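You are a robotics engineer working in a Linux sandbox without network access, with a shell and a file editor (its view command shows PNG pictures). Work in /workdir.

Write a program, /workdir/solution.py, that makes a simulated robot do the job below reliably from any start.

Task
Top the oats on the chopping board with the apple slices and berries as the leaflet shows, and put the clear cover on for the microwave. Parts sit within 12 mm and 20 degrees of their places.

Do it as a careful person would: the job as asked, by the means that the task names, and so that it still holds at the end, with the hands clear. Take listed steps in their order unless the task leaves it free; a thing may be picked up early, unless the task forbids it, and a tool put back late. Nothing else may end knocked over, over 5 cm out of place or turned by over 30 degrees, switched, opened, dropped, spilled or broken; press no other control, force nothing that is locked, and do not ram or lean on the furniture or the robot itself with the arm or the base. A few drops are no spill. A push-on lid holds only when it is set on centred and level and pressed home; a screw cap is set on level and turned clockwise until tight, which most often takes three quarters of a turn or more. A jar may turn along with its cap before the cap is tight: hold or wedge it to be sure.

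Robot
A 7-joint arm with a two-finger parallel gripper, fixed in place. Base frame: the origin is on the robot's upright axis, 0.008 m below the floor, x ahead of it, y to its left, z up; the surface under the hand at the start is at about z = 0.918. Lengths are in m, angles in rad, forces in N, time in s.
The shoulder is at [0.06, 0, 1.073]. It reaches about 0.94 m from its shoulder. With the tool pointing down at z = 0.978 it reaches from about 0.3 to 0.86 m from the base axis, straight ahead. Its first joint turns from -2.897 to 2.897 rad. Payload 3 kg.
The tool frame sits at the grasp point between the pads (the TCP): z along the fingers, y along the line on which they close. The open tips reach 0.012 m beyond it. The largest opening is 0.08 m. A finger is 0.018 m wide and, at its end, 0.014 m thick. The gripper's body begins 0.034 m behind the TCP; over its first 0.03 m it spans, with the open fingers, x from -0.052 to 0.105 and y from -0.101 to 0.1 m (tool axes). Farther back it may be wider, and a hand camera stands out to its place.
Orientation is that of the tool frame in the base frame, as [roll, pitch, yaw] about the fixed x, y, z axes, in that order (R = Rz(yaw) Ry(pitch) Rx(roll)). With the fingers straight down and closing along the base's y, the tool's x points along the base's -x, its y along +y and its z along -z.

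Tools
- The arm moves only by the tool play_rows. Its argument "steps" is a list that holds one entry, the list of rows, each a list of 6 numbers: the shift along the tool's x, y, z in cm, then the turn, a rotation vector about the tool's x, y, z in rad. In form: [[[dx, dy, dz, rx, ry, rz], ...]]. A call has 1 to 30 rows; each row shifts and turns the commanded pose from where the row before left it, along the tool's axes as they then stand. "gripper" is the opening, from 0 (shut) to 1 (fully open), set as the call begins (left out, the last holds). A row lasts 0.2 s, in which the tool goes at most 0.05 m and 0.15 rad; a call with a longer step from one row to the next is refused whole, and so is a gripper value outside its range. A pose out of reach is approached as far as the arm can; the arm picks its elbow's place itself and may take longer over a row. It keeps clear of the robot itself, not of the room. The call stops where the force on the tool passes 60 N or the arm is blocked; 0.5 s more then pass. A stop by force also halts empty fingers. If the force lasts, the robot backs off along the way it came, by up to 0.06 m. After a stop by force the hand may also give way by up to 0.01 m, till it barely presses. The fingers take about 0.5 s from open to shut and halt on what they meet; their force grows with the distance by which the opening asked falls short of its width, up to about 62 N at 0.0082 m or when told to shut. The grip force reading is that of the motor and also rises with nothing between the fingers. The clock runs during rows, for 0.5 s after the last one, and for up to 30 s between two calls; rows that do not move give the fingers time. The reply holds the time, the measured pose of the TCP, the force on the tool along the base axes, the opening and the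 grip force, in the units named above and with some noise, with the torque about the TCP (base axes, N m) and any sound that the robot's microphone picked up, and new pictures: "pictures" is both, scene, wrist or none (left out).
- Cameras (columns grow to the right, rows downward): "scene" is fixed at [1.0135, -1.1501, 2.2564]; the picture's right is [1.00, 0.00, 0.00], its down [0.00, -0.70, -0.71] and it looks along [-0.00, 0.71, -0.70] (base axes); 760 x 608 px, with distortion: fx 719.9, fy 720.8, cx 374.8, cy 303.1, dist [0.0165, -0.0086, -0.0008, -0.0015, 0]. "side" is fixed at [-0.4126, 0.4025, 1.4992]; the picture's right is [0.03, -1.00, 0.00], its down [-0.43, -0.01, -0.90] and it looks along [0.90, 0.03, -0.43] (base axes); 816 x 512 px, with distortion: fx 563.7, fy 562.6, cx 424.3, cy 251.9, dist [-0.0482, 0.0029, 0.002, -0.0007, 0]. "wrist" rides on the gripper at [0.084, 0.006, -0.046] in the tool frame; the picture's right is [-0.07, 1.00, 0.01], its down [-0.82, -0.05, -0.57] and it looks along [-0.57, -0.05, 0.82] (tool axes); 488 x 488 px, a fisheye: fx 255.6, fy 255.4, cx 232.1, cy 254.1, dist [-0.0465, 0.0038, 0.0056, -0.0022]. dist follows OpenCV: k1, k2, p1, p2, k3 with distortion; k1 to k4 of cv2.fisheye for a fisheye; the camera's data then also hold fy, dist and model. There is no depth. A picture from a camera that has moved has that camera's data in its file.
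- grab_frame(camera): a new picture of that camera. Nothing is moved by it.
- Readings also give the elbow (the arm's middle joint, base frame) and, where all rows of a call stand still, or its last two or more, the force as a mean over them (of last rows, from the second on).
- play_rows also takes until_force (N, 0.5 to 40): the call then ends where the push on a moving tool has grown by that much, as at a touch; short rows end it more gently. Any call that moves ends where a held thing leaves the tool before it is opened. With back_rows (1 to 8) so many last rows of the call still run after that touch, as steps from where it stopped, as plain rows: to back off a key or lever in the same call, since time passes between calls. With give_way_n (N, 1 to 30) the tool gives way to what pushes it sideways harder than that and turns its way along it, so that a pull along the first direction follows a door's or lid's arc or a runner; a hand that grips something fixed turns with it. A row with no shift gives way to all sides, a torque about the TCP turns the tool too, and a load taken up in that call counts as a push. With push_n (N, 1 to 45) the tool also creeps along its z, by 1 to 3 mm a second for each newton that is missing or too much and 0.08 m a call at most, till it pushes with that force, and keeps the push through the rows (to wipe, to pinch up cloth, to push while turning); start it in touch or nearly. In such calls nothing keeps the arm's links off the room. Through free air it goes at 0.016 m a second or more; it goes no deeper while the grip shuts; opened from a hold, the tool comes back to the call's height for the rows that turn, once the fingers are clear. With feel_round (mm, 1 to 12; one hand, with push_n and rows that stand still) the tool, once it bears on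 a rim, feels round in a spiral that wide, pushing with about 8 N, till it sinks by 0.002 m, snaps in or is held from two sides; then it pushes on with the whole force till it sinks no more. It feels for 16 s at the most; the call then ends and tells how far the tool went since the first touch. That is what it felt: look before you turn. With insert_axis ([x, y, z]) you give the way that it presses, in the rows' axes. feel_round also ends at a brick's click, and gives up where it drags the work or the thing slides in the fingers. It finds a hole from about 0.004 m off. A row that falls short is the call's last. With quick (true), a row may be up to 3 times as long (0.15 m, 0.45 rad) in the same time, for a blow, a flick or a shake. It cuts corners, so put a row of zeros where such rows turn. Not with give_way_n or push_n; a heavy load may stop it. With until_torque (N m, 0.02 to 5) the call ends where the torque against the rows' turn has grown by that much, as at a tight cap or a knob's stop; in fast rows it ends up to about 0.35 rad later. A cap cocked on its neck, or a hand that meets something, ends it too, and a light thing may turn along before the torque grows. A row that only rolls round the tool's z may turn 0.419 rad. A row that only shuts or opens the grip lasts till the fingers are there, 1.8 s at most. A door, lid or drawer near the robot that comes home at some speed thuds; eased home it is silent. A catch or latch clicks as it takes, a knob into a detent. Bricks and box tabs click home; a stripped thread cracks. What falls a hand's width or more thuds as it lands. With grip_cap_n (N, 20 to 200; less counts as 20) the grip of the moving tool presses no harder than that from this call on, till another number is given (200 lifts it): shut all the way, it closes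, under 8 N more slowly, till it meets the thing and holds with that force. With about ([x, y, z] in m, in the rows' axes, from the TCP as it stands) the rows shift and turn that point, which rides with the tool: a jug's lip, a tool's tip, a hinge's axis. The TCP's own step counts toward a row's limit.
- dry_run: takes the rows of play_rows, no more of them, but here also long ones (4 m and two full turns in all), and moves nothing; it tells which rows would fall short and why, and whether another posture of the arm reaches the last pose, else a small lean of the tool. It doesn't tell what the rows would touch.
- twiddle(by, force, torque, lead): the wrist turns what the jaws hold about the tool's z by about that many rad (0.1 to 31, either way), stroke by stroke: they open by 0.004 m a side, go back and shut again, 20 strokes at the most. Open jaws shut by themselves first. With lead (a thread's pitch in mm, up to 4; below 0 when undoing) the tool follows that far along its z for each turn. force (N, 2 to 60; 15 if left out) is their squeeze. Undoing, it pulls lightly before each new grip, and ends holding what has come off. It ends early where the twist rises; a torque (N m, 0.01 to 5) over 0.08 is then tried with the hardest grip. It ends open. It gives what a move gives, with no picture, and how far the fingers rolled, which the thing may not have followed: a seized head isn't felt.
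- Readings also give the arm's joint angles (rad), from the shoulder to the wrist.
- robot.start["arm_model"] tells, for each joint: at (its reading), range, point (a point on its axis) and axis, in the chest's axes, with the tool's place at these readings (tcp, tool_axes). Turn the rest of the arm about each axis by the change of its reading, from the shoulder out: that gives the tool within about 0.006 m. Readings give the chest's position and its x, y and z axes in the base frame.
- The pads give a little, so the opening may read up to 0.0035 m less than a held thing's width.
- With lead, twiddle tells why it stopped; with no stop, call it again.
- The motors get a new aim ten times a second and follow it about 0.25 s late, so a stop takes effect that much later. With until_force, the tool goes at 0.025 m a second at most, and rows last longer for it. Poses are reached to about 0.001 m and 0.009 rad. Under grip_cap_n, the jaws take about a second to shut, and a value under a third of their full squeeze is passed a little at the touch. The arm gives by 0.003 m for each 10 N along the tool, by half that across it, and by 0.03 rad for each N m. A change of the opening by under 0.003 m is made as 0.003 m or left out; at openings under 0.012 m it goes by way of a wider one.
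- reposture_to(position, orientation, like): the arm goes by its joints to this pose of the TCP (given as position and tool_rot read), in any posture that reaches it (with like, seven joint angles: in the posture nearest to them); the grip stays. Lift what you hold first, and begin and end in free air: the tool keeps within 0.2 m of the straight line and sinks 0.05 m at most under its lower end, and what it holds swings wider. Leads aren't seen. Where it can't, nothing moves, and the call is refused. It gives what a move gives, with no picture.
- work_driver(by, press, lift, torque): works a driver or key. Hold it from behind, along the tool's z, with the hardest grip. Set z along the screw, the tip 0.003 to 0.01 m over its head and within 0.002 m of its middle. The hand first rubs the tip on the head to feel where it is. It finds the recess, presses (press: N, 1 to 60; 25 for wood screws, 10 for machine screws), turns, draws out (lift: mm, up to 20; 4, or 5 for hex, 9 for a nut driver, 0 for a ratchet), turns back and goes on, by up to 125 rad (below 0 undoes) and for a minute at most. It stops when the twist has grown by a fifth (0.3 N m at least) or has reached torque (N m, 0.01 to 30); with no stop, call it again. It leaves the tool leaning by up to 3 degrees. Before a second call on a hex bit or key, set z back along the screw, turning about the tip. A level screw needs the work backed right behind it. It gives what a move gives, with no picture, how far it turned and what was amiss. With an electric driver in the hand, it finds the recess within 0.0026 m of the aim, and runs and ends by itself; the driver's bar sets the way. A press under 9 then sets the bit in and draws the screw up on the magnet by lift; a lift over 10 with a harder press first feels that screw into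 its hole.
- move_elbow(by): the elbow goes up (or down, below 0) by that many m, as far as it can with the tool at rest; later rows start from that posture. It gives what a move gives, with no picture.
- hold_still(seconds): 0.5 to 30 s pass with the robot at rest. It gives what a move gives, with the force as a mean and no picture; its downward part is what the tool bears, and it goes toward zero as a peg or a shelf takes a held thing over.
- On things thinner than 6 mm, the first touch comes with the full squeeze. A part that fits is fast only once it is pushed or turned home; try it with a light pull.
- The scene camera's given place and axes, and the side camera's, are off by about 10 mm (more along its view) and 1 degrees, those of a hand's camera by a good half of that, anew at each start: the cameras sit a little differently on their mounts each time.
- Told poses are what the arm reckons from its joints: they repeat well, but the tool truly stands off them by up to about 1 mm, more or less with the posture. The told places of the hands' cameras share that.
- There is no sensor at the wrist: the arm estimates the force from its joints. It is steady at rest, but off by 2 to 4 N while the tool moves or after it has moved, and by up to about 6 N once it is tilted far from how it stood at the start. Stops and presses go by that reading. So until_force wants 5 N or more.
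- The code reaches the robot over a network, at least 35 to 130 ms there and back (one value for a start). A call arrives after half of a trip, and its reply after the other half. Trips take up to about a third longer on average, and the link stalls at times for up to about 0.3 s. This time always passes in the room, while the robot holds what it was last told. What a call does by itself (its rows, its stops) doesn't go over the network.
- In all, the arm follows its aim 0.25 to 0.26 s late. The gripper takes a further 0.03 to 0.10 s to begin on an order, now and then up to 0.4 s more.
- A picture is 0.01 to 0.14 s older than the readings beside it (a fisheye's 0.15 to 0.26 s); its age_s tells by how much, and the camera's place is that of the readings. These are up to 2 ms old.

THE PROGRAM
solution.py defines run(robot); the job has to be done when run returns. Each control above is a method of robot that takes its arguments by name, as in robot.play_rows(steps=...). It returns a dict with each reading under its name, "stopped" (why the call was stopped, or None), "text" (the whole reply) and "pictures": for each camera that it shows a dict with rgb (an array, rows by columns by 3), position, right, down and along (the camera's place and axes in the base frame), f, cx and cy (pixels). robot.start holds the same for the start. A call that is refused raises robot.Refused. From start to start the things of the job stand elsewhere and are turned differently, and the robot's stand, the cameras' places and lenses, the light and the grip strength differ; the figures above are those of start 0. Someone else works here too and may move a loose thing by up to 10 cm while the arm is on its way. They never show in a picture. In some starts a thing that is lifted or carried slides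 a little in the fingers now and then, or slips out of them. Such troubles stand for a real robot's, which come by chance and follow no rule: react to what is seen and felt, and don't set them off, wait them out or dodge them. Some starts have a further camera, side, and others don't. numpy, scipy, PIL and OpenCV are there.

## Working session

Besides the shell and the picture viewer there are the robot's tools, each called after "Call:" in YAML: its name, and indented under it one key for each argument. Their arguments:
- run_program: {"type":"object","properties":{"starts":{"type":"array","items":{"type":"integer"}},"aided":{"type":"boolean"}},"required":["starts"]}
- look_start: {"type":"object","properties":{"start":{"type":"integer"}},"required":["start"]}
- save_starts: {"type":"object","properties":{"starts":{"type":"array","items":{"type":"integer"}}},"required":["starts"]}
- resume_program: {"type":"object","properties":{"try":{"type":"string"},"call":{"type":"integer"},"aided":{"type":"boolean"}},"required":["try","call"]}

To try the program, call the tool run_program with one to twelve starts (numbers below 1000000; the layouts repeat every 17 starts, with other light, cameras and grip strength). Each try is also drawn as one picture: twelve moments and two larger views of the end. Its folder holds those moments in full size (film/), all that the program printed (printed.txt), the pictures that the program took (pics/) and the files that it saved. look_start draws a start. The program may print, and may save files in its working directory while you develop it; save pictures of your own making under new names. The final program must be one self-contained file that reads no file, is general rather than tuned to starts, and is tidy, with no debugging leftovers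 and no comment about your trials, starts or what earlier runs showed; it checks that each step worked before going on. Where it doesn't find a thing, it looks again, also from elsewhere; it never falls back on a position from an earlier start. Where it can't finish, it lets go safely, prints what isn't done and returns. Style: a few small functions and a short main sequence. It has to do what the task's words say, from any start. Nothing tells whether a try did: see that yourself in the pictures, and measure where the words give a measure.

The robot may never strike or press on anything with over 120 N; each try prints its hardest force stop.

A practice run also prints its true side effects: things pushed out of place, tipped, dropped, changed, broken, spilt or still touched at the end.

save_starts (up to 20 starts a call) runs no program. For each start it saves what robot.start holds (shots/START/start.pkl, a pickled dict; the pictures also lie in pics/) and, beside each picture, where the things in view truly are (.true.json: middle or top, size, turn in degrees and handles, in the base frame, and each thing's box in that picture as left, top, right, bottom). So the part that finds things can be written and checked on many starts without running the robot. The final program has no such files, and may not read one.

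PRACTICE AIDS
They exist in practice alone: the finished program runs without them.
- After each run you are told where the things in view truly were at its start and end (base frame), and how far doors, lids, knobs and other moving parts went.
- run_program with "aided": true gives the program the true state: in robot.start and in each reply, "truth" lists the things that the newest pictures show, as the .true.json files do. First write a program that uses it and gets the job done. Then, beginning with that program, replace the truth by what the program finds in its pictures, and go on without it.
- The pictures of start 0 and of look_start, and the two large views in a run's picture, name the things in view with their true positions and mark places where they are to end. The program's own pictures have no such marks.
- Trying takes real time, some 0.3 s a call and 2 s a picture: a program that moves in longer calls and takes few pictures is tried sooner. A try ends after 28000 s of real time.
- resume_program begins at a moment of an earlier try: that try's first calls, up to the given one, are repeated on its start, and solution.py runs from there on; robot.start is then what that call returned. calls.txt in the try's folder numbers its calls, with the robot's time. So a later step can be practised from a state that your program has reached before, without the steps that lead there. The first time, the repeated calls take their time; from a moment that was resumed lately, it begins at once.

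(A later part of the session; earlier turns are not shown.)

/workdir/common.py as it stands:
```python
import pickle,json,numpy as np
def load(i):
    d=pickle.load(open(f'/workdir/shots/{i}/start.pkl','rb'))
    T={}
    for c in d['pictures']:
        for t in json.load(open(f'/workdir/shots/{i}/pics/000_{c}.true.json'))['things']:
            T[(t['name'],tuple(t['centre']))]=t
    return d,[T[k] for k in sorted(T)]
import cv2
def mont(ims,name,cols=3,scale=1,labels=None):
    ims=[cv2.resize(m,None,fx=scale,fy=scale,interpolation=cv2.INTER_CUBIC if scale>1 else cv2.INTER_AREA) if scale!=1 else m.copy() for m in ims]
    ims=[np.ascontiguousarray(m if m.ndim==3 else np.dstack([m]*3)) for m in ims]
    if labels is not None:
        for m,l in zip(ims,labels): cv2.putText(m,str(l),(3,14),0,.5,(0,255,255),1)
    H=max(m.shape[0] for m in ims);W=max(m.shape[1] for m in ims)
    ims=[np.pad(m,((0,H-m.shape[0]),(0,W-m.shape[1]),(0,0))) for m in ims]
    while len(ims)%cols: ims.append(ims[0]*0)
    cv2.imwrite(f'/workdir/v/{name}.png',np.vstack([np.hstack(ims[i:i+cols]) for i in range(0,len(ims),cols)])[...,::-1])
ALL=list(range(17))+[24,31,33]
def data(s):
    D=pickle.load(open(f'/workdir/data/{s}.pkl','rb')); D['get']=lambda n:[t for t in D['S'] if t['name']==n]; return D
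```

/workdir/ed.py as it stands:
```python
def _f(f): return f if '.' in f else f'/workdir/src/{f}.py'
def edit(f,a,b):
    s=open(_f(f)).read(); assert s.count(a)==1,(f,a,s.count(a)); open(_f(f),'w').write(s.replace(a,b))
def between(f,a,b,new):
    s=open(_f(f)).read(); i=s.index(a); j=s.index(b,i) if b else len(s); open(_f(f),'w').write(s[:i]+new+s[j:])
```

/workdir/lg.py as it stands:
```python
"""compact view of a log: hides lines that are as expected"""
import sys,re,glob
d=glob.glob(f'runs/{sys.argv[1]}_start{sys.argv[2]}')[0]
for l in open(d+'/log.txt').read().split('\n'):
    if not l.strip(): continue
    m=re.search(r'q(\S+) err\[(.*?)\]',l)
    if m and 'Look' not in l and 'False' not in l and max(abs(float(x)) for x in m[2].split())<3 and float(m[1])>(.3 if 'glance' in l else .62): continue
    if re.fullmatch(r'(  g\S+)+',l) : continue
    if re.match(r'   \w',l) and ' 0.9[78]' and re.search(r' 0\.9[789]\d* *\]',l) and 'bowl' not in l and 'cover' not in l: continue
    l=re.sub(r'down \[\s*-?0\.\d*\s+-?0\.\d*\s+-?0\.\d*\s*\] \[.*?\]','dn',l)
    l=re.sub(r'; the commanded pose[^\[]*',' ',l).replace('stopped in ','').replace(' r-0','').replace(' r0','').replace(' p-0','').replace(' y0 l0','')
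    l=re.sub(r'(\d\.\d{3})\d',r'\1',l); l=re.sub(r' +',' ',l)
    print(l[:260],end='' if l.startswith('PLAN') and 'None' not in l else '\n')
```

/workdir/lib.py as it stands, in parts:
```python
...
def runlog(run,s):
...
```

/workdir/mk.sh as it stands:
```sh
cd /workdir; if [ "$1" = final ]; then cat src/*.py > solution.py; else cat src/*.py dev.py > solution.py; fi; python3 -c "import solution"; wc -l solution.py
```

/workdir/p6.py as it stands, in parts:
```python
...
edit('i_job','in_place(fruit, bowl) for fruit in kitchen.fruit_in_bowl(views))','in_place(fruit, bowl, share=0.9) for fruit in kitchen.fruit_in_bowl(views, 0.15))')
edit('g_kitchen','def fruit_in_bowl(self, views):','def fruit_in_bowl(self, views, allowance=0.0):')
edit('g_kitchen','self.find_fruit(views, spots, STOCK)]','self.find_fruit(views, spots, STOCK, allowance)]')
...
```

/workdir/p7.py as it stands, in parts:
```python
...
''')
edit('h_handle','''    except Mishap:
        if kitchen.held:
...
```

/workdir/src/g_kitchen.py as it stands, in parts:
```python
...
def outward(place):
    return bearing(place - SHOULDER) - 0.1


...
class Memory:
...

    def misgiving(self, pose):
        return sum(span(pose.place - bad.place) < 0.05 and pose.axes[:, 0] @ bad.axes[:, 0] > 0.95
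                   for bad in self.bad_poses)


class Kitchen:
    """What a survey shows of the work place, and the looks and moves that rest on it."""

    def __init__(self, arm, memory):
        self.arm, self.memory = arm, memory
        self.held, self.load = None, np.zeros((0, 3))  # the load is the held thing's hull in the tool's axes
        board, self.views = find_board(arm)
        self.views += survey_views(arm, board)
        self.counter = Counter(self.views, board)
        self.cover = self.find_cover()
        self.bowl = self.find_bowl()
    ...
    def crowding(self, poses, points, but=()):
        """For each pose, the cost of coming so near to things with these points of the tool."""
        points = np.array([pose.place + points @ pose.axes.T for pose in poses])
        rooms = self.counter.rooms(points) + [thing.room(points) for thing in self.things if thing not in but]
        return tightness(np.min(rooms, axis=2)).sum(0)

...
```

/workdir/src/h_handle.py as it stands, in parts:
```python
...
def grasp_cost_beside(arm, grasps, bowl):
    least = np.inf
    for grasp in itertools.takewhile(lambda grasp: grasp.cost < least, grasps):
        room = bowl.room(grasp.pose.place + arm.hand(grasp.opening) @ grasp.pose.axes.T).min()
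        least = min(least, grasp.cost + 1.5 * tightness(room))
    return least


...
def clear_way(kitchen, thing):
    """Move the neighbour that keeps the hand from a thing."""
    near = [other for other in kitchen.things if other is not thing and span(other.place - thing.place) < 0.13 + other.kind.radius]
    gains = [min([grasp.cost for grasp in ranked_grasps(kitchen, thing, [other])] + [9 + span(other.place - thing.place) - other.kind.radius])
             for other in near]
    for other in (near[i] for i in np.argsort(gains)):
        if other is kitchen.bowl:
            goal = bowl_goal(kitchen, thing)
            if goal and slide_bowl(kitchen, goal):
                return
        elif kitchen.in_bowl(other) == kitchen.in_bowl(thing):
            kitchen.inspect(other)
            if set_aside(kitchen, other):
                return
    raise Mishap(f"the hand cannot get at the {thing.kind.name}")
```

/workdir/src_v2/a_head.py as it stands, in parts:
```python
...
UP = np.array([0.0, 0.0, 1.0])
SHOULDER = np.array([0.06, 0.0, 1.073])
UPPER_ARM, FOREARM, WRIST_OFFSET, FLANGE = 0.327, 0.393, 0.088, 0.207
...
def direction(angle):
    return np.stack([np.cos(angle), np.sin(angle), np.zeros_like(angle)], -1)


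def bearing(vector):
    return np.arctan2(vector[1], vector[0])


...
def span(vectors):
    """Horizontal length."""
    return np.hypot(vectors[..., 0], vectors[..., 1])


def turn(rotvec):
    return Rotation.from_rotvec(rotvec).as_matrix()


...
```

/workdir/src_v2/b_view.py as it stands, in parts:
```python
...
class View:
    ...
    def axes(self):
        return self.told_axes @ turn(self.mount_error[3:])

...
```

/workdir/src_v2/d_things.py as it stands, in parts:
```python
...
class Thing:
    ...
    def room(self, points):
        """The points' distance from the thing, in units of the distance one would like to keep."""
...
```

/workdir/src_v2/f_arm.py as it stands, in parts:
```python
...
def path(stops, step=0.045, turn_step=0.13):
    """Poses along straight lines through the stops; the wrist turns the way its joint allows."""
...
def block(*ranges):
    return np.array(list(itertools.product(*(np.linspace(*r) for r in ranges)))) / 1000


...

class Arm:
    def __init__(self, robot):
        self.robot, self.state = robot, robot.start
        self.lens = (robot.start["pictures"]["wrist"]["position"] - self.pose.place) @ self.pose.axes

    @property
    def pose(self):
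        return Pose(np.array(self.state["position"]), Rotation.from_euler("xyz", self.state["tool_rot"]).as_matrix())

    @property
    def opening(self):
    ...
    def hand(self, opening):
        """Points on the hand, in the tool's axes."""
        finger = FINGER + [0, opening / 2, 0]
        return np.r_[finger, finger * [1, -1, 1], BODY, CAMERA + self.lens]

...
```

```bash
cd /workdir; python3 lg.py 031 116 | grep -vE "^ (apple|bowl|cover|raspb)" | cut -c1-330 | sed -n '1,60p'
```

```text
SURVEY 35 0.900 50 
 black [0.663 0.341 0.911] q0.94 
 black [0.564 0.562 0.911] q0.82 
 black [0.469 0.615 0.911] q0.67
PLAN 36 t 70.1 bowl [0.547 0.437 0.983] h-92 r-11 w46 wd0.004 sl0.018 c0.00 -> [0.501 0.427 0.983] h-92 r-11 w44 g22.0>21.5@0.0 B dn g0.0>4.1@59.6 g22.0>22.0@0.0
PLAN 71 t 131.4 apple slice [0.482 0.257 0.918 ] h34 p26 w182 wd0.018 sl0.013 c0.57 -> [0.449 0.463 0.986 ] h58 p26 w188 dn g0.0>17.7@16.1 B dn B g25.0>24.6@0.1
PLAN 117 t 191.9 apple slice [0.283 0.416 0.919] h28 p52 w146 wd0.046 sl0.013 c1.01 -> [0.549 0.291 0.935] h-0 p-34 w149 down [0.1 0.5 1.1] [-0.6, 0.6, 1.4] g0.0>44.4@16.3 dn g53.0>52.8@0.1
PLAN 154 t 246.9 apple slice [0.538 0.291 0.929] h-83 w66 wd0.018 sl0.013 c0.00 -> [0.388 0.433 0.983] h-2 w125 dn g0.0>17.7@16.5 B dn B g25.0>24.6@0.0
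PLAN 190 t 296.1 apple slice [0.627 0.475 0.915] h-130 w11 wd0.046 sl0.013 c0.71 -> [0.606 0.434 0.930] h-135 w7 dn g0.0>44.4@17.2 dn g53.0>53.4@0.1
PLAN 221 t 342.3 apple slice [0.604 0.432 0.929] h-45 w97 wd0.018 sl0.013 c0.01 -> [0.448 0.395 0.983] h-62 w72 dn g0.0>17.7@17.1 B dn B g25.0>24.6@0.0
PLAN 259 t 391.6 raspberry [0.435 0.637 0.919] h-135 p9 w-15 wd0.021 sl0.006 c2.30 -> [0.590 0.446 0.934] h-135 p9 w5 dn g25.4>24.6@0.0 g22.2>21.7@0.0 g26.7>26.7@0.0 g24.3>23.8@0.2 g21.4>20.9@0.9 dn g24.0>23.8@0.0
PLAN 297 t 445.9 raspberry [0.591 0.448 0.929] h-135 w5 wd0.021 sl0.013 c0.22 -> [0.433 0.437 0.983] h-130 w1 dn g27.0>27.0@0.0 g24.6>23.8@0.2 g21.4>20.9@0.3 g25.9>25.8@0.0 g23.4>22.9@0.0 g20.5>20.3@1.7 B dn B g24.0>24.1@0.1
PLAN 340 t 512.8 blackberry [0.663 0.341 0.915] h-60 w91 wd0.022 sl0.013 c0.01 -> [0.408 0.470 0.983] h-62 w65 dn g28.0>28.1@0.2 g25.7>25.2@0.1 g22.8>22.3@1.0 B dn B g25.0>25.2@0.2
PLAN 381 t 567.2 blackberry [0.469 0.615 0.918] h-135 w-11 wd0.022 sl0.013 c0.40 -> [0.406 0.394 0.986] h-122 w9 dn g28.0>28.4@0.1 g26.0>25.2@0.1 g22.8>22.3@0.4 g27.3>27.3@0.0 g24.9>24.4@0.1 g22.0>21.5@1.0 B dn B g25.0>24.4@0.0
PLAN 426 t 628.1 blackberry [0.561 0.558 0.918] h45 p34 w177 wd0.022 sl0.013 c1.31 -> [0.468 0.43 0.986] h-2 p34 w132 down [0.7 2.7 5.2] [-1.1, 0.2, 0.7] g35.0>34.5@0.1Looking again: the blackberry was not gripped.
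SURVEY 473 0.900 50 
 black [0.564 0.562 0.911] q0.81
PLAN 486 t 739.0 blackberry [0.561 0.558 0.918] h45 p34 w177 wd0.022 sl0.013 c2.18 -> [0.469 0.429 0.986] h-0 p34 w134 STOP 495 row 1: the arm was blocked (forearm on something outside) [0.563, 0.562, 0.937] [-0.6, -0.3, 0.2] 0.034 0.0
 down [ 1.7 4.7 19.5] [-0.6, -0.3, 0.2] g35.0>34.5@0.1Looking again: the blackberry was not gripped.
SURVEY 535 0.900 50 
 black [0.564 0.561 0.911] q0.82
PLAN 546 t 854.1 blackberry [0.560 0.558 0.918] h45 p34 w177 wd0.022 sl0.013 c3.40 -> [0.469 0.429 0.986] h-1 p34 w133 down [ 2.9 3.1 14.2] [-1.4, -0.7, 1.5] g35.0>34.5@0.0Looking again: the blackberry was not gripped.
 m162 black [0.408 0.395 0.977] q0.90 err[1. 0.7 4.9] tilt7
SURVEY 594 0.899 50 
 black [0.565 0.562 0.910] q0.78
PLAN 608 t 963.5 blackberry [0.561 0.558 0.917] h45 p34 w177 wd0.022 sl0.013 c4.29 -> [0.466 0.432 0.985] h-1 p34 w132 down [-0.4 2.6 11.2] [-1.3, 0.1, 1.0] g35.0>34.5@0.0Looking again: the blackberry was not gripped.
 m183 black [0.407 0.395 0.978] q0.89 err[0.9 0.7 5.2] tilt7
SURVEY 657 0.900 50 
 black [0.565 0.562 0.911] q0.80
PLAN 668 t 1084.0 blackberry [0.562 0.558 0.917] h45 p34 w177 wd0.022 sl0.013 c5.28 -> [0.475 0.433 0.985] h180 p34 w-46 down [-0.2 3.1 10.1] [0.3, -0.3, 1.9] g35.0>34.5@0.0Looking again: the blackberry was not gripped.
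 m204 black [0.405 0.393 0.979 ] q0.81 err[0.3 1.2 6. ] tilt38
SURVEY 715 0.901 50 
 black [0.564 0.561 0.912 ] q0.77
PLAN 727 t 1196.0 blackberry [0.561 0.558 0.918] h45 p34 w177 wd0.022 sl0.013 c6.14 -> [0.466 0.432 0.986] h-4 p34 w129 down [ 1.5 3.2 15.1] [-1.8, -0.8, 2.8] g35.0>34.5@0.1Looking again: the blackberry was not gripped.
 m225 black [0.398 0.394 0.978] q0.91 err[1. 1.9 5.1] tilt38
SURVEY 773 0.900 50 
 black [0.565 0.562 0.911] q0.81
PLAN 774 t 1281.9 apple slice [0.444 0.473 0.982] h-124 w5 wd0.018 sl0.006 c0.67 -> [0.451 0.469 0.983] h-125 w5 dn g0.0>17.7@17.0 B dn B g25.0>24.9@0.0
 m231 black [0.397 0.393 0.978] q0.83 err[0. 0.9 5.1] tilt38
PLAN 797 t 1315.5 apple slice [0.382 0.444 0.982] h-9 w117 wd0.018 sl0.006 c1.13 -> [0.381 0.436 0.983] h-4 w122 dn g0.0>17.7@15.7 B dn B g25.0>24.6@0.0
 m237 black [0.398 0.394 0.978] q0.85 err[1. 1.1 5.1] tilt38
PLAN 832 t 1362.9 blackberry [0.560 0.558 0.917] h45 p34 w177 wd0.022 sl0.013 c7.20 -> [0.465 0.431 0.985] h-3 p34 w130 down [ 0.3 3.9 10.8] [-0.8, -1.2, 2.0] g35.0>34.5@0.0Looking again: the blackberry was not gripped.
 m258 black [0.398 0.394 0.978] q0.91 err[-0. 1.7 5.7] tilt38
SURVEY 881 0.900 50 
 black [0.564 0.562 0.911] q0.80
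PLAN 894 t 1472.3 blackberry [0.561 0.558 0.918] h45 p34 w177 wd0.022 sl0.013 c8.29 -> [0.465 0.431 0.986] h-4 p34 w129 down [ 0.8 3.1 11.3] [-1.9, -1.3, 2.8] g35.0>34.5@0.0Looking again: the blackberry was not gripped.
 m279 black [0.398 0.395 0.978] q0.92 err[0. 1. 5.5] tilt38
SURVEY 941 0.900 50 
 black [0.565 0.563 0.911] q0.79
PLAN 942 t 1564.0 apple slice [0.445 0.408 0.982] h-56 w78 wd0.018 sl0.013 c0.01 -> [0.443 0.396 0.983] h-64 w70 dn g0.0>17.7@17.1 B dn B g25.0>24.6@0.1
 m285 black [0.398 0.394 0.978] q0.90 err[0.5 0.5 5.5] tilt38
PLAN 977 t 1613.9 blackberry [0.561 0.558 0.918] h45 p34 w177 wd0.022 sl0.013 c9.13 -> [0.465 0.431 0.986] h-3 p34 w130 down [0.1 2.5 9.6] [-3.4, -0.5, 3.5] g35.0>34.8@0.1Looking again: the blackberry was not gripped.
 m306 black [0.398 0.395 0.978] q0.93 err[0.6 1. 5.5] tilt38
SURVEY 1026 0.900 50 
 black [0.564 0.561 0.911] q0.82
PLAN 1038 t 1720.8 blackberry [0.561 0.558 0.918] h45 p34 w177 wd0.022 sl0.013 c10.25 -> [0.465 0.431 0.986] h-4 p34 w129 dn g28.0>27.8@0.0 g25.4>24.6@0.0 g22.2>22.0@1.0 B dn B g25.0>24.9@0.1
 m315 black [0.398 0.394 0.978] q0.92 err[0.4 0.7 5.5] tilt38
PLAN 1076 t 1770.2 cover [0.321 0.580 0.975] h-75 w39 wd0.028 sl0.02 c0.00 -> [0.426 0.433 1.036] h-78 w52 dn g0.0>24.9@16.2 B dn g35.0>34.8@0.2
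 m323 apple [0.385 0.435 0.975] y175 l0 q0.55 err[-0.7 0.7 1.5] tilt0
 m323 apple [0.448 0.466 0.975] y55 l0 q0.50 err[-0.1 0.3 1.5] tilt0
```

```bash
cd /workdir && python3 lg.py 031 117 | grep -vE "^ (black|bowl|cover|raspb)" | cut -c1-200 | head -44
```

```text
SURVEY 36 0.912 54 
 apple [0.583 0.301 0.934] y93 l0 q0.92 
 apple [0.618 0.255 0.934] y239 l0 q0.90 
 apple(skin) [0.85 0.358 0.920] y214 l0 q0.51 
PLAN 46 t 96.4 apple slice [0.583 0.302 0.941] h-87 w63 wd0.018 sl0.013 c0.00 -> [0.520 0.483 0.995] h-130 w4 dn g0.0>17.6@18.1 B dn B g25.0>24.6@0.1
PLAN 80 t 144.3 apple slice [0.618 0.255 0.941] h-122 w34 wd0.018 sl0.013 c0.00 -> [0.453 0.458 0.995] h171 w-58 dn g0.0>17.6@18.2 B dn B g25.0>24.6@0.1
 m38 apple(skin) [0.847 0.359 0.927] y221 l0 q0.62 err[ 326.2 -124.1 -59.4] tilt0
PLAN 122 t 206.5 apple slice [0.847 0.36 0.935] h41 p26 w196 wd0.018 sl0.013 c1.39 -> [0.637 0.296 0.943] h-0 p26 w153 glance39 True apple(skin) [0.847 0.360 0.927] y220 l0 q0.64 err[ 326.8 -123.7 -59
 dn g0.0>20.4@16.3 STOP 140 row 1: the force on the tool changed by as much as was asked [0.637, 0.296, 0.947] [0.6, 0.5, 0.6] 0.020 18.6
 down [0.5 0.1 3.7] [0.6, 0.5, 0.6] g25.0>25.3@0.1
 m45 apple [0.635 0.296 0.934] y367 l0 q0.42 err[ 114.5 -187.3 -52.9] tilt0Looking again: the apple slice is not where it was seen.
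SURVEY 195 0.911 53 
 apple [0.324 0.964 0.919] y73 l0 q0.55 
 m65 apple [0.348 0.969 0.915 ] y226 l21 q0.36 err[-172.3 485.9 -72. ] tilt0Looking again: the apple slice is not where it was seen.
 SHORT withdraw [0.206 0.828 1.066] h60 p17 w160 for [0.206 0.829 1.198 ] h60 p17 w160 [1.201, 1.143, 0.815, 0.496, -0.874, 1.374, -2.618]
SURVEY 244 0.912 53 
 apple [0.194 0.648 0.920] y168 l0 q0.51 
 m85 apple(skinup) [0.182 0.647 0.904] y45 l16 q0.37 err[-199.7 251.4 -24.5] tilt27Looking again: the apple slice is not where it was seen.
 SHORT withdraw [0.093 0.727 1.119] h-30 p17 w63 for [0.094 0.729 1.198 ] h-30 p17 w63 [1.438, 0.998, 0.63, 0.45, -0.782, 1.939, -0.988]
SURVEY 291 0.911 54 
 apple [0.308 0.936 0.919] y82 l0 q0.48 
 m105 apple(skin) [0.330 0.954 0.920] y199 l0 q0.30 err[-190.5 470. -66.6] tilt0Looking again: the apple slice is not where it was seen.
 SHORT withdraw [0.239 0.823 1.062] h60 p17 w163 for [0.240 0.825 1.198 ] h60 p17 w163 [1.203, 1.148, 0.696, 0.449, -0.752, 1.361, -2.698]
SURVEY 340 0.911 53 
 apple [0.381 0.391 0.919] y24 l0 q0.53 
PLAN 354 t 662.9 apple slice [0.377 0.391 0.939] h25 p32 r4 w155 wd0.018 sl0.013 c0.44 -> [0.508 0.414 1.000] h-69 p9 w68 dn g0.0>18.1@16.8 B dn B g25.0>24.9@0.0
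PLAN 389 t 714.8 raspberry [0.649 0.529 0.928] h45 p17 w183 wd0.021 sl0.013 c0.73 -> [0.485 0.455 0.996] h-17 p17 w116 dn g27.0>26.9@0.1 g24.5>23.9@0.1 g21.5>21.0@0.5 g26.0>26.0@0.0 g23.6>23.0@0.1 g20
PLAN 431 t 779.7 blackberry [0.702 0.380 0.940] h-90 w59 wd0.022 sl0.013 c0.01 -> [0.478 0.493 0.994] h-69 w61 dn g28.0>28.1@0.1 g25.7>25.2@0.1 g22.8>22.3@0.1 g27.3>27.2@0.1 g24.8>24.2@0.1 g21.8>21.6@
PLAN 467 t 832.8 blackberry [0.542 0.243 0.926] h-120 w33 wd0.022 sl0.013 c0.00 -> [0.466 0.418 0.994] h-129 w5 dn g28.0>28.6@0.0 g26.2>25.5@0.1 g23.1>22.5@0.7 g27.5>27.4@0.1 g25.0>24.5@0.1 g22.1>21.7
PLAN 505 t 886.1 blackberry [0.631 0.422 0.940] h-15 w129 wd0.022 sl0.013 c0.01 -> [0.537 0.445 0.994] h-9 w128 dn g28.0>27.7@0.0 g25.3>24.6@0.1 g22.2>21.8@1.7 B down [-0.4 1.1 -0. ] [0.2, -0.1, 0.5] 
PLAN 538 t 930.6 cover [0.335 0.588 0.986] h-75 w40 wd0.028 sl0.02 c0.00 -> [0.494 0.452 1.047] h-84 w50 dn g0.0>24.9@16.7 B dn g35.0>34.9@0.1
 m175 apple [0.509 0.413 0.986] y291 l0 q0.47 err[-0.1 -0. -0.2] tilt0
 m175 apple [0.453 0.458 0.986] y171 l0 q0.42 err[ 0.5 0.6 -0.2] tilt0
 m175 apple [0.520 0.483 0.986] y410 l0 q0.43 err[-0.1 -0.4 -0.2] tilt0
 m175 black [0.537 0.445 0.989] q0.61 err[ 0.3 -0.5 -0.2] tilt0
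 m175 black [0.467 0.418 0.989] q0.57 err[-0.9 -1. -0.2] tilt129
 m175 black [0.478 0.493 0.989] q0.36 err[ 0.5 -0.6 -0.2] tilt0The oats are topped and covered.
```

```bash
cd /workdir && export OMP_NUM_THREADS=1 OPENBLAS_NUM_THREADS=1; python3 lg.py 031 111 | grep -vE "^ (cover|raspb)" | cut -c1-270 | head -90; cat > t24.py <<'E'
from lib import *
import os
D=runlog('031',111); S=D['surveys'][0]; idx=[S[1],S[3],S[5],S[9],S[-1]+1]
idx+=[i for i,l in enumerate(D['L']) if l['tag'][-1]=='glance'][-1:]
os.remove('v/rel.png'); mont([D['L'][i]['pic']['rgb'] for i in idx],'rel',3,1,labels=idx)
E
python3 t24.py
```

```text
SURVEY 42 0.917 48 
 bowl [0.493 0.543 0.998] y313 l0 q0.76 
 apple [0.45 0.425 0.939] y339 l0 q0.93 
 apple [0.653 0.546 0.939] y313 l0 q0.86 
 apple [0.497 0.364 0.939] y291 l0 q0.78 
 black [0.428 0.660 0.942] q0.82 
 black [0.622 0.504 0.942] q0.78 
 black [0.588 0.487 0.942] q0.69
PLAN 43 t 88.6 bowl [0.422 0.527 1.000] h-77 p0 r11 w47 wd0.004 sl0.018 c0.00 -> [0.369 0.506 1.000] h-77 r11 w44 g22.0>21.6@0.1 B dn g0.0>5.8@40.5 g22.0>21.6@0.0
PLAN 81 t 161.3 apple slice [0.497 0.363 0.946] h-69 w71 wd0.018 sl0.013 c0.00 -> [0.469 0.549 1.000] h42 w169 dn g0.0>17.6@19.8 B dn B g25.0>24.8@0.0
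PLAN 113 t 205.0 apple slice [0.650 0.542 0.946] h-136 p-9 w1 wd0.046 sl0.013 c0.15 -> [0.582 0.373 0.947] h-135 p-9 w9 dn g0.0>44.6@16.9 dn g53.0>53.6@0.0
PLAN 143 t 255.1 apple slice [0.584 0.378 0.946] h-46 w99 wd0.018 sl0.013 c0.01 -> [0.400 0.534 1.000] h162 w-76 down [-0.9 -0.4 -1. ] [-1.2, 0.5, -1.1] g0.0>17.6@19.8 B dn B g25.0>24.8@0.1
PLAN 174 t 298.3 apple slice [0.447 0.418 0.949 ] h-111 p-26 w21 wd0.046 sl0.013 c0.49 -> [0.580 0.372 0.95 ] h-135 p-26 w9 dn g0.0>44.3@17.6 dn g53.0>53.3@0.0
 m60 apple [0.469 0.55 0.992] y42 l0 q0.62 err[-0.2 -0. -0.3] tilt0
 m60 black [0.390 0.539 0.995] q0.52 err[ -36.8 -117.8 52.7] tilt0
PLAN 206 t 347.6 apple slice [0.582 0.381 0.946] h-43 w100 wd0.018 sl0.013 c0.65 -> [0.406 0.532 1.000] h162 w-75 dn g0.0>17.6@20.0 B STOP 219 row 1: the force on the tool changed by as much as was asked [0.406, 0.533, 1.014] [-2.0, 1.1, 2.6] 0.017 19.3
 down [ 0.1 0.8 14.1] [-2.0, 1.1, 2.6]
 down [ 0.3 0.6 14.1] [-0.7, 0.7, 0.8]
 m74 apple [0.399 0.536 0.992] y159 l0 q0.53 err[-0.2 1. -0.3] tilt0
PLAN 269 t 447.5 apple slice [0.585 0.377 0.946] h-44 w100 wd0.018 sl0.013 c0.01 -> [0.447 0.481 1.000] h-78 w51 dn g0.0>17.6@19.1 B dn B g25.0>24.8@0.1
 m83 apple [0.400 0.536 0.992] y160 l0 q0.59 err[ 0.3 1.2 -0.3] tilt0Looking again: no apple slice was found.
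 m104 apple [0.400 0.536 0.992] y162 l0 q0.61 err[ 0.4 1. -0.1] tilt0
SURVEY 339 0.917 48 
 bowl [0.439 0.521 0.998] y312 l0 q0.72 
 apple(skin) [0.87 0.459 0.925] y29 l0 q0.47 
 black [0.427 0.660 0.942] q0.82 
 black [0.620 0.504 0.942] q0.67 
 black [0.587 0.488 0.942] q0.50
 m107 apple [0.868 0.460 0.938] y20 l22 q0.51 err[398.4 -88.8 -54.3] tilt0Looking again: the apple slice is not where it was seen.
 SHORT withdraw [0.761 0.456 1.100] h30 p17 w177 for [0.761 0.458 1.198 ] h30 p17 w177 [0.524, 1.012, 0.185, 0.517, -0.182, 1.319, -3.044]
 m128 apple [0.447 0.481 0.992] y280 l0 q0.57 err[-0.4 -0.3 -0.1] tilt0
SURVEY 397 0.917 48 
 bowl [0.439 0.521 0.998] y312 l0 q0.74 
 black [0.427 0.659 0.942] q0.86 
 black [0.622 0.504 0.942] q0.64 
 black [0.588 0.488 0.942] q0.51
PLAN 408 t 735.5 raspberry [0.589 0.580 0.946] h30 p9 w162 wd0.021 sl0.013 c0.32 -> [0.439 0.515 1.000] h-86 p9 w40 dn g27.0>26.6@0.1 g24.2>23.8@0.1 g21.4>20.9@0.1 g25.9>25.6@0.1 g23.2>22.7@0.1 g20.3>20.2@1.0 B dn B g24.0>24.1@0.0
 m137 black [0.41 0.534 0.995] q0.53 err[ -17. -122.9 52.9] tilt0
 m137 black [0.392 0.540 0.995] q0.50 err[ -35. -116.8 52.9] tilt0Looking again: no apple slice was found.
SURVEY 478 0.917 48 
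 bowl [0.439 0.521 0.998] y312 l0 q0.70 
 black [0.427 0.659 0.942] q0.88 
 black [0.620 0.504 0.942] q0.56 
 black [0.214 0.889 0.928] q0.51
PLAN 488 t 892.5 blackberry [0.62 0.503 0.946] h-60 w78 wd0.022 sl0.013 c0.02 -> [0.43 0.564 1.000] h-78 w45 glance162 False black [0.614 0.501 0.942] q0.11 err[-5.6 -1. -0.2] tilt0 grip 0.034 0.1
Looking again: the blackberry is no longer where it was.
 SHORT withdraw [0.619 0.502 1.142] h-60 w78 for [0.62 0.503 1.198 ] h-60 w78 [0.677, 0.97, 0.229, 0.386, -0.192, 1.791, -1.335]
 m183 apple [0.399 0.536 0.993 ] y159 l0 q0.56 err[-0.3 1. 0. ] tilt0
SURVEY 537 0.918 48 
 bowl [0.439 0.521 0.999 ] y312 l0 q0.75 
 black [0.427 0.659 0.943 ] q0.87 
 black [0.620 0.504 0.943 ] q0.67 
 black [0.588 0.488 0.943 ] q0.55
PLAN 545 t 1012.1 blackberry [0.619 0.502 0.947 ] h-135 w3 wd0.022 sl0.013 c0.02 -> [0.429 0.564 1.001 ] h-78 w45 dn g28.0>28.1@0.1 g25.7>24.8@0.1 g22.4>22.3@1.2 B dn B g25.0>25.2@0.1
 m192 apple [0.447 0.482 0.993 ] y282 l0 q0.61 err[-0.7 0.9 0. ] tilt0
PLAN 582 t 1065.7 blackberry [0.586 0.488 0.947 ] h-45 w92 wd0.022 sl0.013 c0.01 -> [0.406 0.492 1.001 ] h42 w167 glance196 False black [0.583 0.486 0.943 ] q0.15 err[-3. -0.2 0. ] tilt0 grip 0.035 0.1
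Looking again: the blackberry is no longer where it was.
 m217 apple [0.447 0.482 0.993] y282 l0 q0.57 err[-0.8 0.9 0.3] tilt0
 m217 black [0.430 0.567 0.996] q0.79 err[0.4 3.1 0.3] tilt0
SURVEY 630 0.918 48 
 bowl [0.439 0.521 0.999] y312 l0 q0.71 
 black [0.428 0.659 0.943] q0.84 
 black [0.219 0.882 0.929] q0.46
PLAN 639 t 1173.9 blackberry [0.428 0.661 0.947] h60 w179 wd0.022 sl0.013 c0.44 -> [0.408 0.494 1.001] h42 w167 dn g28.0>28.1@0.0 g25.7>25.2@0.0 g22.8>22.3@1.2 B dn B g25.0>25.6@0.1
 m226 bowl [0.436 0.517 1.005] y0 l8 q0.58 err[ 0.1 -9.2 6.3] tilt0
 m226 raspb [0.438 0.519 1.001] q0.81 err[-0.4 -0. 5.9] tilt0
 m226 apple [0.469 0.549 0.999] y43 l0 q0.87 err[-1. 0. 6.4] tilt0
 m226 black [0.405 0.493 1.002] q0.96 err[0.4 2.2 6.4] tilt0
 m226 black [0.430 0.565 1.002] q0.89 err[0.4 1.8 6.4] tilt0
PLAN 667 t 1209.5 apple slice [0.397 0.537 1.003] h-18 w104 wd0.018 sl0.013 c0.72 -> [0.394 0.531 1.005] h-18 p6 r-5 w104 dn g0.0>17.6@18.7 B dn B g25.0>24.5@0.2
 m232 apple [0.447 0.482 0.993] y280 l0 q0.58 err[-0.6 0.5 0.3] tilt0
 m232 apple [0.397 0.529 0.993] y161 l0 q0.55 err[0.3 0.9 0.3] tilt0
 m232 black [0.430 0.567 0.996] q0.87 err[0.3 3.4 0.3] tilt0
 m235 black [0.215 0.885 0.929] q0.38 err[-214.4 321.1 -66.7] tilt0Looking again: the blackberry is not where it was seen.
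 m256 black [0.430 0.568 0.995] q0.77 err[ 0.1 4. -0.3] tilt0
SURVEY 746 0.917 48 
 bowl [0.439 0.521 0.998] y312 l0 q0.68 
 black [0.388 0.843 0.928] q0.46
 m259 black [0.385 0.846 0.928] q0.37 err[-44.9 282.4 -67.3] tilt0Looking again: the blackberry is not where it was seen.
 SHORT withdraw [0.299 0.805 1.077] h60 p17 w166 for [0.3 0.806 1.198 ] h60 p17 w166 [1.129, 1.107, 0.627, 0.475, -0.654, 1.358, -2.777]
 m280 apple [0.397 0.529 0.993] y162 l0 q0.60 err[0.5 0.7 0.2] tilt0
 m280 apple [0.447 0.482 0.993] y281 l0 q0.60 err[-0.7 0.4 0.2] tilt0
SURVEY 808 0.918 48 
 bowl [0.439 0.521 0.999] y312 l0 q0.68 
 black [0.256 0.911 0.929] q0.45
 m283 black [0.252 0.909 0.929] q0.42 err[-177.4 345.6 -66.8] tilt0Looking again: the blackberry is not where it was seen.
 SHORT withdraw [0.187 0.807 1.143] h60 p17 w159 for [0.187 0.809 1.198 ] h60 p17 w159 [1.25, 1.021, 0.707, 0.469, -0.737, 1.478, -2.642]
 m304 bowl [0.437 0.519 1.004] y0 l12 q0.52 err[ 1.1 -8.9 5.7] tilt0
 m304 raspb [0.438 0.518 1.001 ] q0.76 err[-0.3 -0.6 5. ] tilt0
 m304 apple [0.469 0.549 0.998] y41 l0 q0.55 err[-0.6 0.1 5.5] tilt0
```

View /workdir/v/rel.png

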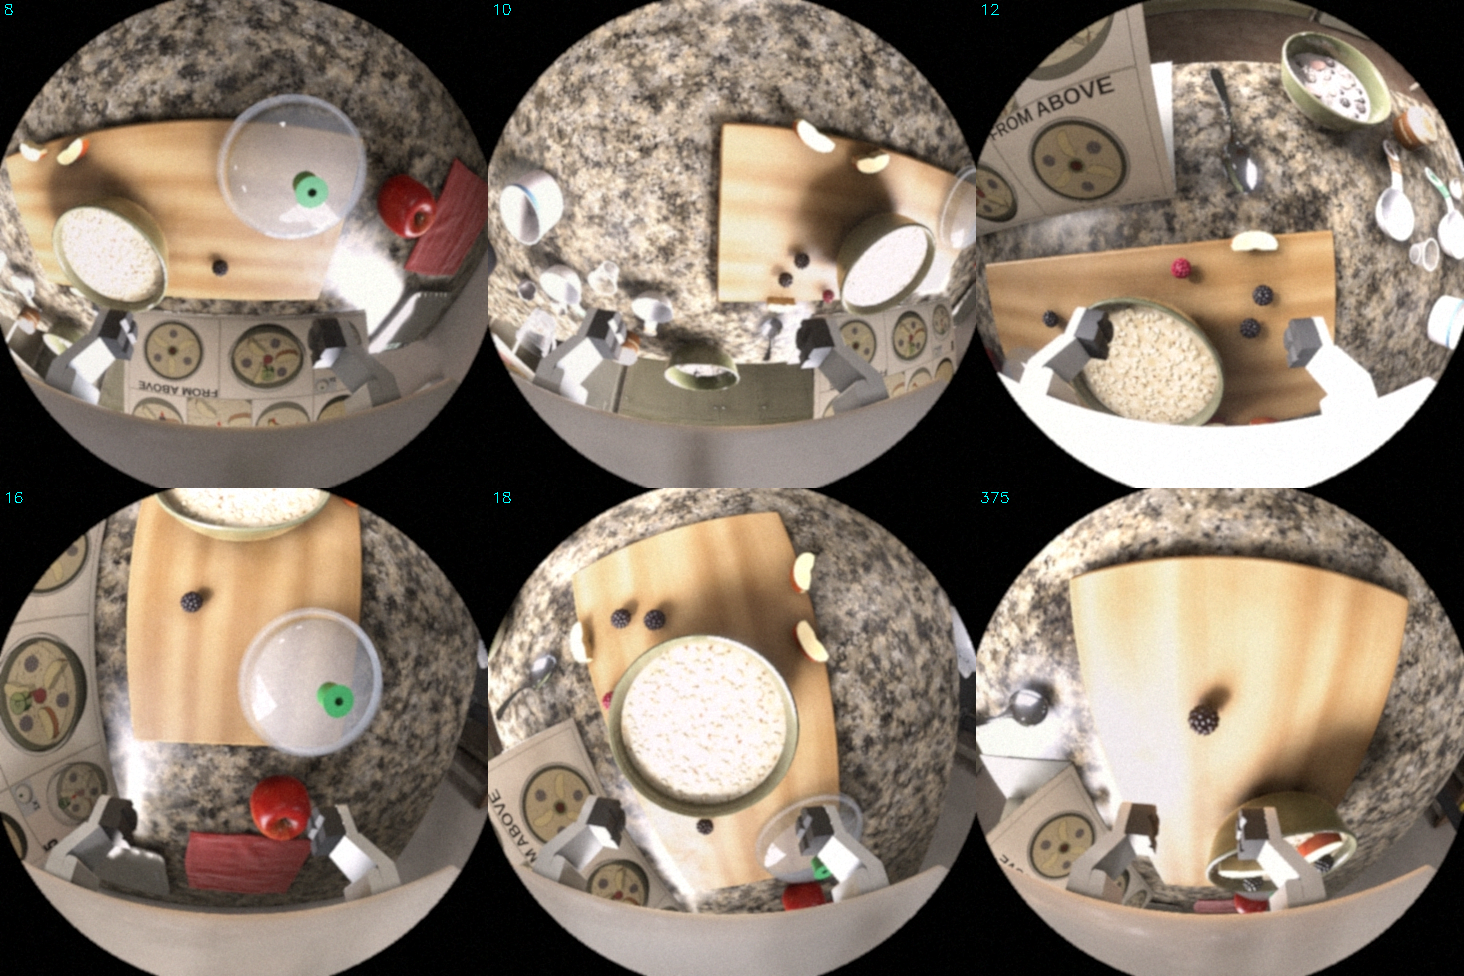

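Call:
save_starts:
  starts: [200,201,202,203,204,205,206,207,208,209,210,211,212,213,214,215,216,217,218,219]

```text
shots/200: start.pkl, pics/000_scene.true.json, pics/000_wrist.true.json, pics/000_side.true.json
shots/201: start.pkl, pics/000_scene.true.json, pics/000_wrist.true.json, pics/000_side.true.json
shots/202: start.pkl, pics/000_scene.true.json, pics/000_wrist.true.json, pics/000_side.true.json
shots/203: start.pkl, pics/000_scene.true.json, pics/000_wrist.true.json, pics/000_side.true.json
shots/204: start.pkl, pics/000_scene.true.json, pics/000_wrist.true.json, pics/000_side.true.json
shots/205: start.pkl, pics/000_scene.true.json, pics/000_wrist.true.json, pics/000_side.true.json
shots/206: start.pkl, pics/000_scene.true.json, pics/000_wrist.true.json, pics/000_side.true.json
shots/207: start.pkl, pics/000_scene.true.json, pics/000_wrist.true.json, pics/000_side.true.json
shots/208: start.pkl, pics/000_scene.true.json, pics/000_wrist.true.json, pics/000_side.true.json
shots/209: start.pkl, pics/000_scene.true.json, pics/000_wrist.true.json, pics/000_side.true.json
shots/210: start.pkl, pics/000_scene.true.json, pics/000_wrist.true.json, pics/000_side.true.json
shots/211: start.pkl, pics/000_scene.true.json, pics/000_wrist.true.json, pics/000_side.true.json
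shots/212: start.pkl, pics/000_scene.true.json, pics/000_wrist.true.json, pics/000_side.true.json
shots/213: start.pkl, pics/000_scene.true.json, pics/000_wrist.true.json, pics/000_side.true.json
shots/214: start.pkl, pics/000_scene.true.json, pics/000_wrist.true.json, pics/000_side.true.json
shots/215: start.pkl, pics/000_scene.true.json, pics/000_wrist.true.json, pics/000_side.true.json
shots/216: start.pkl, pics/000_scene.true.json, pics/000_wrist.true.json, pics/000_side.true.json
shots/217: start.pkl, pics/000_scene.true.json, pics/000_wrist.true.json, pics/000_side.true.json
shots/218: start.pkl, pics/000_scene.true.json, pics/000_wrist.true.json, pics/000_side.true.json
shots/219: start.pkl, pics/000_scene.true.json, pics/000_wrist.true.json, pics/000_side.true.json
```

```bash
cd /workdir && export OMP_NUM_THREADS=1 OPENBLAS_NUM_THREADS=1; cat > t25.py <<'E'
from common import *
import sys,os
S=list(range(int(sys.argv[1]),int(sys.argv[2])))
ims=[load(s)[0]['pictures']['wrist']['rgb'] for s in S]
if os.path.exists('v/light.png'): os.remove('v/light.png')
mont(ims,'light',7,.4,labels=S)
E
python3 t25.py 200 220; ls runs/031_start111/pics | head -3; du -sh runs; df -h . | tail -1
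```

```text
000_scene.json
000_scene.png
000_side.json
11G	runs
/dev/vda        252G   13G   69G  16% /
```

View /workdir/v/light.png

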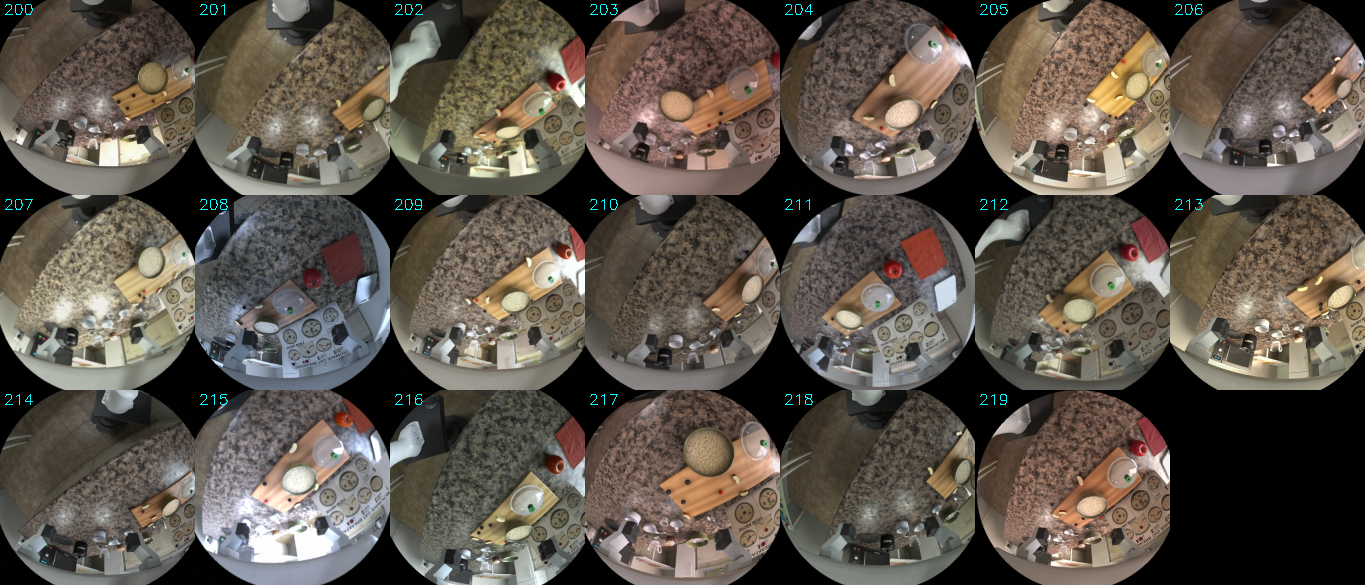

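```bash
cd /workdir && export OMP_NUM_THREADS=1 OPENBLAS_NUM_THREADS=1; cat > p.py <<'E'
from ed import *
edit('f_arm','''

class Arm:''','''UNDERARM = block((-35, 145, 7), (-90, 90, 7), (-75, -75, 1))  # from the wrist, x toward the shoulder


def underarm(pose):
    """Points under the wrist and the forearm, which come low when the fingers point outward."""
    flange = pose.place - FLANGE * pose.axes[:, 2]
    wrist = flange + WRIST_OFFSET * pose.axes @ direction(bearing((SHOULDER - flange) @ pose.axes))
    return wrist + UNDERARM @ turn(bearing(SHOULDER - wrist) * UP).T


class Arm:''')
edit('g_kitchen','''with these points of the tool."""
        points = np.array([pose.place + points @ pose.axes.T for pose in poses])''','''with the arm and these points of the tool."""
        points = np.array([np.r_[pose.place + points @ pose.axes.T, underarm(pose)] for pose in poses])''')
between('g_kitchen','''    def misgiving''','''

class Kitchen''','''    def misgiving(self, pose):
        failures = sum(span(pose.place - bad.place) < 0.05 and pose.axes[:, 0] @ bad.axes[:, 0] > 0.95
                       for bad in self.bad_poses)
        return failures if failures < 2 else np.inf
''')
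edit('h_handle','''    """Move the neighbour that keeps the hand from a thing."""
''','''    """Move the neighbour that keeps the hand from a thing."""
    kitchen.memory.bad_poses.clear()
''')
E
python3 p.py; cat t8.py
```

```text
from lib import *
from multiprocessing import Pool
cv2.setNumThreads(1)
def one(s):
    k,D=fake(s); k.counter.chart(k.things); out=[]; t0=time.time()
    for t in k.things:
        i=min(range(14,len(D['L']),3),key=lambda i:span(D['L'][i]['tag'][1]-t.place)); V=vs(D,range(i,i+3))
        vars(t).update(vars(k.measure(V if t.kind in (BOWL,COVER) else k.past_bowl(V),t)))
        if t.quality<.62: out.append(f'[q {t.kind.name} {t.quality:.2f}]')
    k.bowl.yaw=np.radians(D['get']('oat bowl')[0]['yaw'])
    def d(r): return 'NONE' if not r else f"{r[0].cost:.1f}"+(f"({pp(r[0].pose)[8:]} wd{r[0].width*1000:.0f})" if r[0].cost>.6 else '')
    g=bowl_goal(k)
    if g:
        r=plan(k,k.bowl,ranked_grasps(k,k.bowl),[g]); out.append(f'BOWL {d(r)} by {span(g.place-k.bowl.place):.3f}'); k.bowl=Thing(BOWL,g.place,k.bowl.yaw)
    for i,st in enumerate(LEAFLET):
        t=[f for f in k.fruit if f.kind.name==st[0].name and not k.in_bowl(f)][0]; m=pattern(k.bowl)[i]
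        G=regrip_goals(k,t,m)+(topping_goals(m) if t.kind is st[0] else []); r=plan(k,t,ranked_grasps(k,t),G)
        if not r or span(r[1].place-m.place)>.03: out.append(f'{t.kind.name[0]}-aside {d(r)}'+(why(k,t) if not r else ''))
        else:
            e=r[1].place-m.place-(r[0].pose.place-t.place); out.append(f'{t.kind.name[0]} {d(r)}+{ranked_releases(k,t,r[0],G)[0][0]:.1f}'+(f'<{span(e)*1000:.0f},{e[2]*1000:.0f}>' if np.linalg.norm(e)>.003 else ''))
        vars(t).update(vars(m))
    return f'{s}: '+' | '.join(out)+' t%d'%(time.time()-t0)
with Pool(2) as p:
    for r in p.imap(one,[int(a) for a in sys.argv[1:]] or ALL): print(r)
```

```bash
cd /workdir && export OMP_NUM_THREADS=1 OPENBLAS_NUM_THREADS=1; cat > p.py <<'E'
from ed import *
between('f_arm','def underarm','''

class Arm''','''def with_arm(pose, points):
    """Where these points of the tool are in the room, and those under the wrist and the forearm."""
    flange = pose.place - FLANGE * pose.axes[:, 2]
    wrist = flange + WRIST_OFFSET * pose.axes @ direction(bearing((SHOULDER - flange) @ pose.axes))
    underarm = wrist + UNDERARM @ turn(bearing(SHOULDER - wrist) * UP).T
    return np.r_[pose.place + points @ pose.axes.T, underarm]
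''')
edit('g_kitchen','np.r_[pose.place + points @ pose.axes.T, underarm(pose)] for','with_arm(pose, points) for')
edit('h_handle','bowl.room(grasp.pose.place + arm.hand(grasp.opening) @ grasp.pose.axes.T)','bowl.room(with_arm(grasp.pose, arm.hand(grasp.opening)))')
E
python3 p.py; timeout 570 python3 t8.py $(seq 0 16) | cut -c1-330
```

```text
0: BOWL 0.0 by 0.026 | a-aside 0.4 | a 0.4+0.2<3,1> | a 0.3+0.2 | r 0.2+0.8<4,1> | b 0.0+0.2 | b 0.1+0.2 | b 0.0+0.2 t45
1: a 0.0+0.3 | a 0.4+0.2<4,1> | a 0.5+0.2<6,1> | r 0.8(h-149 p-17 w-8 wd21)+0.5<4,1> | b 0.1+0.2 | b 0.0+0.2 | b 0.0+0.2 t42
2: a 0.3+0.2 | a-aside 1.0(h-147 p9 w-10 wd44) | a-aside 0.7(h-94 p-17 w50 wd44) | r 0.2+0.8<5,1> | b 0.0+0.2 | b 0.5+0.2 | b 0.0+0.2 t43
3: BOWL 0.0 by 0.060 | a 0.1+0.2 | a 0.0+0.2 | a 1.0(h162 p-26 w-56 wd18)+0.2<9,1> | r 0.9(h-16 p-17 w134 wd21)+0.5<4,1> | b 0.6+0.3 | b 0.0+0.2 | b 0.0+0.2 t31
4: a-aside 0.0 | a-aside 0.3 | a 0.1+0.3 | r 0.2+0.8<4,1> | b 0.0+0.2 | b 0.0+0.2 | b 0.0+0.2 t62
5: BOWL 0.0 by 0.045 | a 0.0+0.2 | a-aside 0.4 | a-aside 0.9(h101 p34 w-97 wd44) | r 0.2+0.8<5,1> | b 0.5+0.2<3,1> | b 0.2+0.2 | b 0.0+0.2 t50
6: BOWL 0.0 by 0.056 | a 0.8(h-103 p-17 w52 wd18)+0.2 | a-aside 1.0(h44 p17 w190 wd44) | a-aside 0.5 | r 0.3+0.8<4,1> | b 0.0+0.2 | b 0.5+0.2 | b 0.0+0.2 t36
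7: a 0.0+0.5 | a-aside 0.1 | a-aside 0.7(h18 p-9 w163 wd44) | r 0.9(h117 p34 w-89 wd21)+0.5<5,1> | b 0.0+0.2 | b 0.1+0.2 | b 0.0+0.2 t40
8: a 0.1+0.2<5,2> | a 0.0+0.2 | a-aside 0.6 | r 0.2+0.8<4,1> | b 0.0+0.2 | b 0.0+0.2 | b 0.3+0.2<5,1> t47
9: BOWL 0.0 by 0.091 | a-aside 0.9(h-92 p-26 w41 wd44) | a-aside 0.2 | a 0.0+0.2 | r 0.3+0.9<4,1> | b 0.0+0.2 | b 0.0+0.2 | b 0.0+0.2 t49
10: BOWL 0.0 by 0.049 | a 0.0+0.2 | a 0.0+0.2 | a 0.3+0.2<3,1> | r 0.2+0.8<4,1> | b 0.0+0.2 | b 0.8(h40 p26 w181 wd22)+0.2<7,1> | b 0.4+0.2 t40
11: a-aside NONE
      apple slice r0.787 inset0.019 bowl0.128 leaf0.052 ('h-129 p-0 w8', 0.041, (9.0, 4.5, 3.5, 1.0, -0.2, 4.5))
 | a-aside 0.3 | a 0.5+0.3 | r 0.2+0.8<5,1> | b 0.1+0.2 | b 0.0+0.2 | b 0.0+0.2 t49
12: a-aside 0.5 | a 0.1+0.2 | a 0.4+0.2<3,1> | r 0.8(h14 p17 w157 wd21)+0.6<6,1> | b 0.1+0.2 | b 0.0+0.2 | b 0.0+0.2 t40
13: BOWL 0.0 by 0.064 | a 0.4+0.2<4,1> | a-aside 0.0 | a 0.0+0.2 | r 0.2+0.8<4,1> | b 0.1+0.2 | b 0.0+0.2 | b 0.0+0.2 t45
14: [q blackberry 0.60] | BOWL 0.0 by 0.089 | a-aside 0.8(h31 p52 w148 wd46) | a-aside 0.1 | a 0.1+0.2 | r-aside 1.5(h-131 p9 w-11 wd21) | b 0.6(h-131 p-9 w1 wd22)+0.2<5,1> | b 0.0+0.2 | b 0.3+0.2 t20
15: a 0.0+0.2<5,2> | a 0.0+0.2 | a 0.0+0.6 | r-aside 1.0(h-104 p-9 w34 wd21) | b 0.0+0.2 | b 0.0+0.2 | b 0.0+0.2 t24
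16: BOWL 0.0 by 0.107 | a 0.2+0.2 | a-aside 1.7(h-143 p-0 w-7 wd41) | a-aside 0.1 | r 0.2+0.8<5,1> | b 0.0+0.2 | b 0.0+0.2 | b 0.1+0.2 t55
```

```bash
cd /workdir && sh mk.sh
```

```text
1425 solution.py
```

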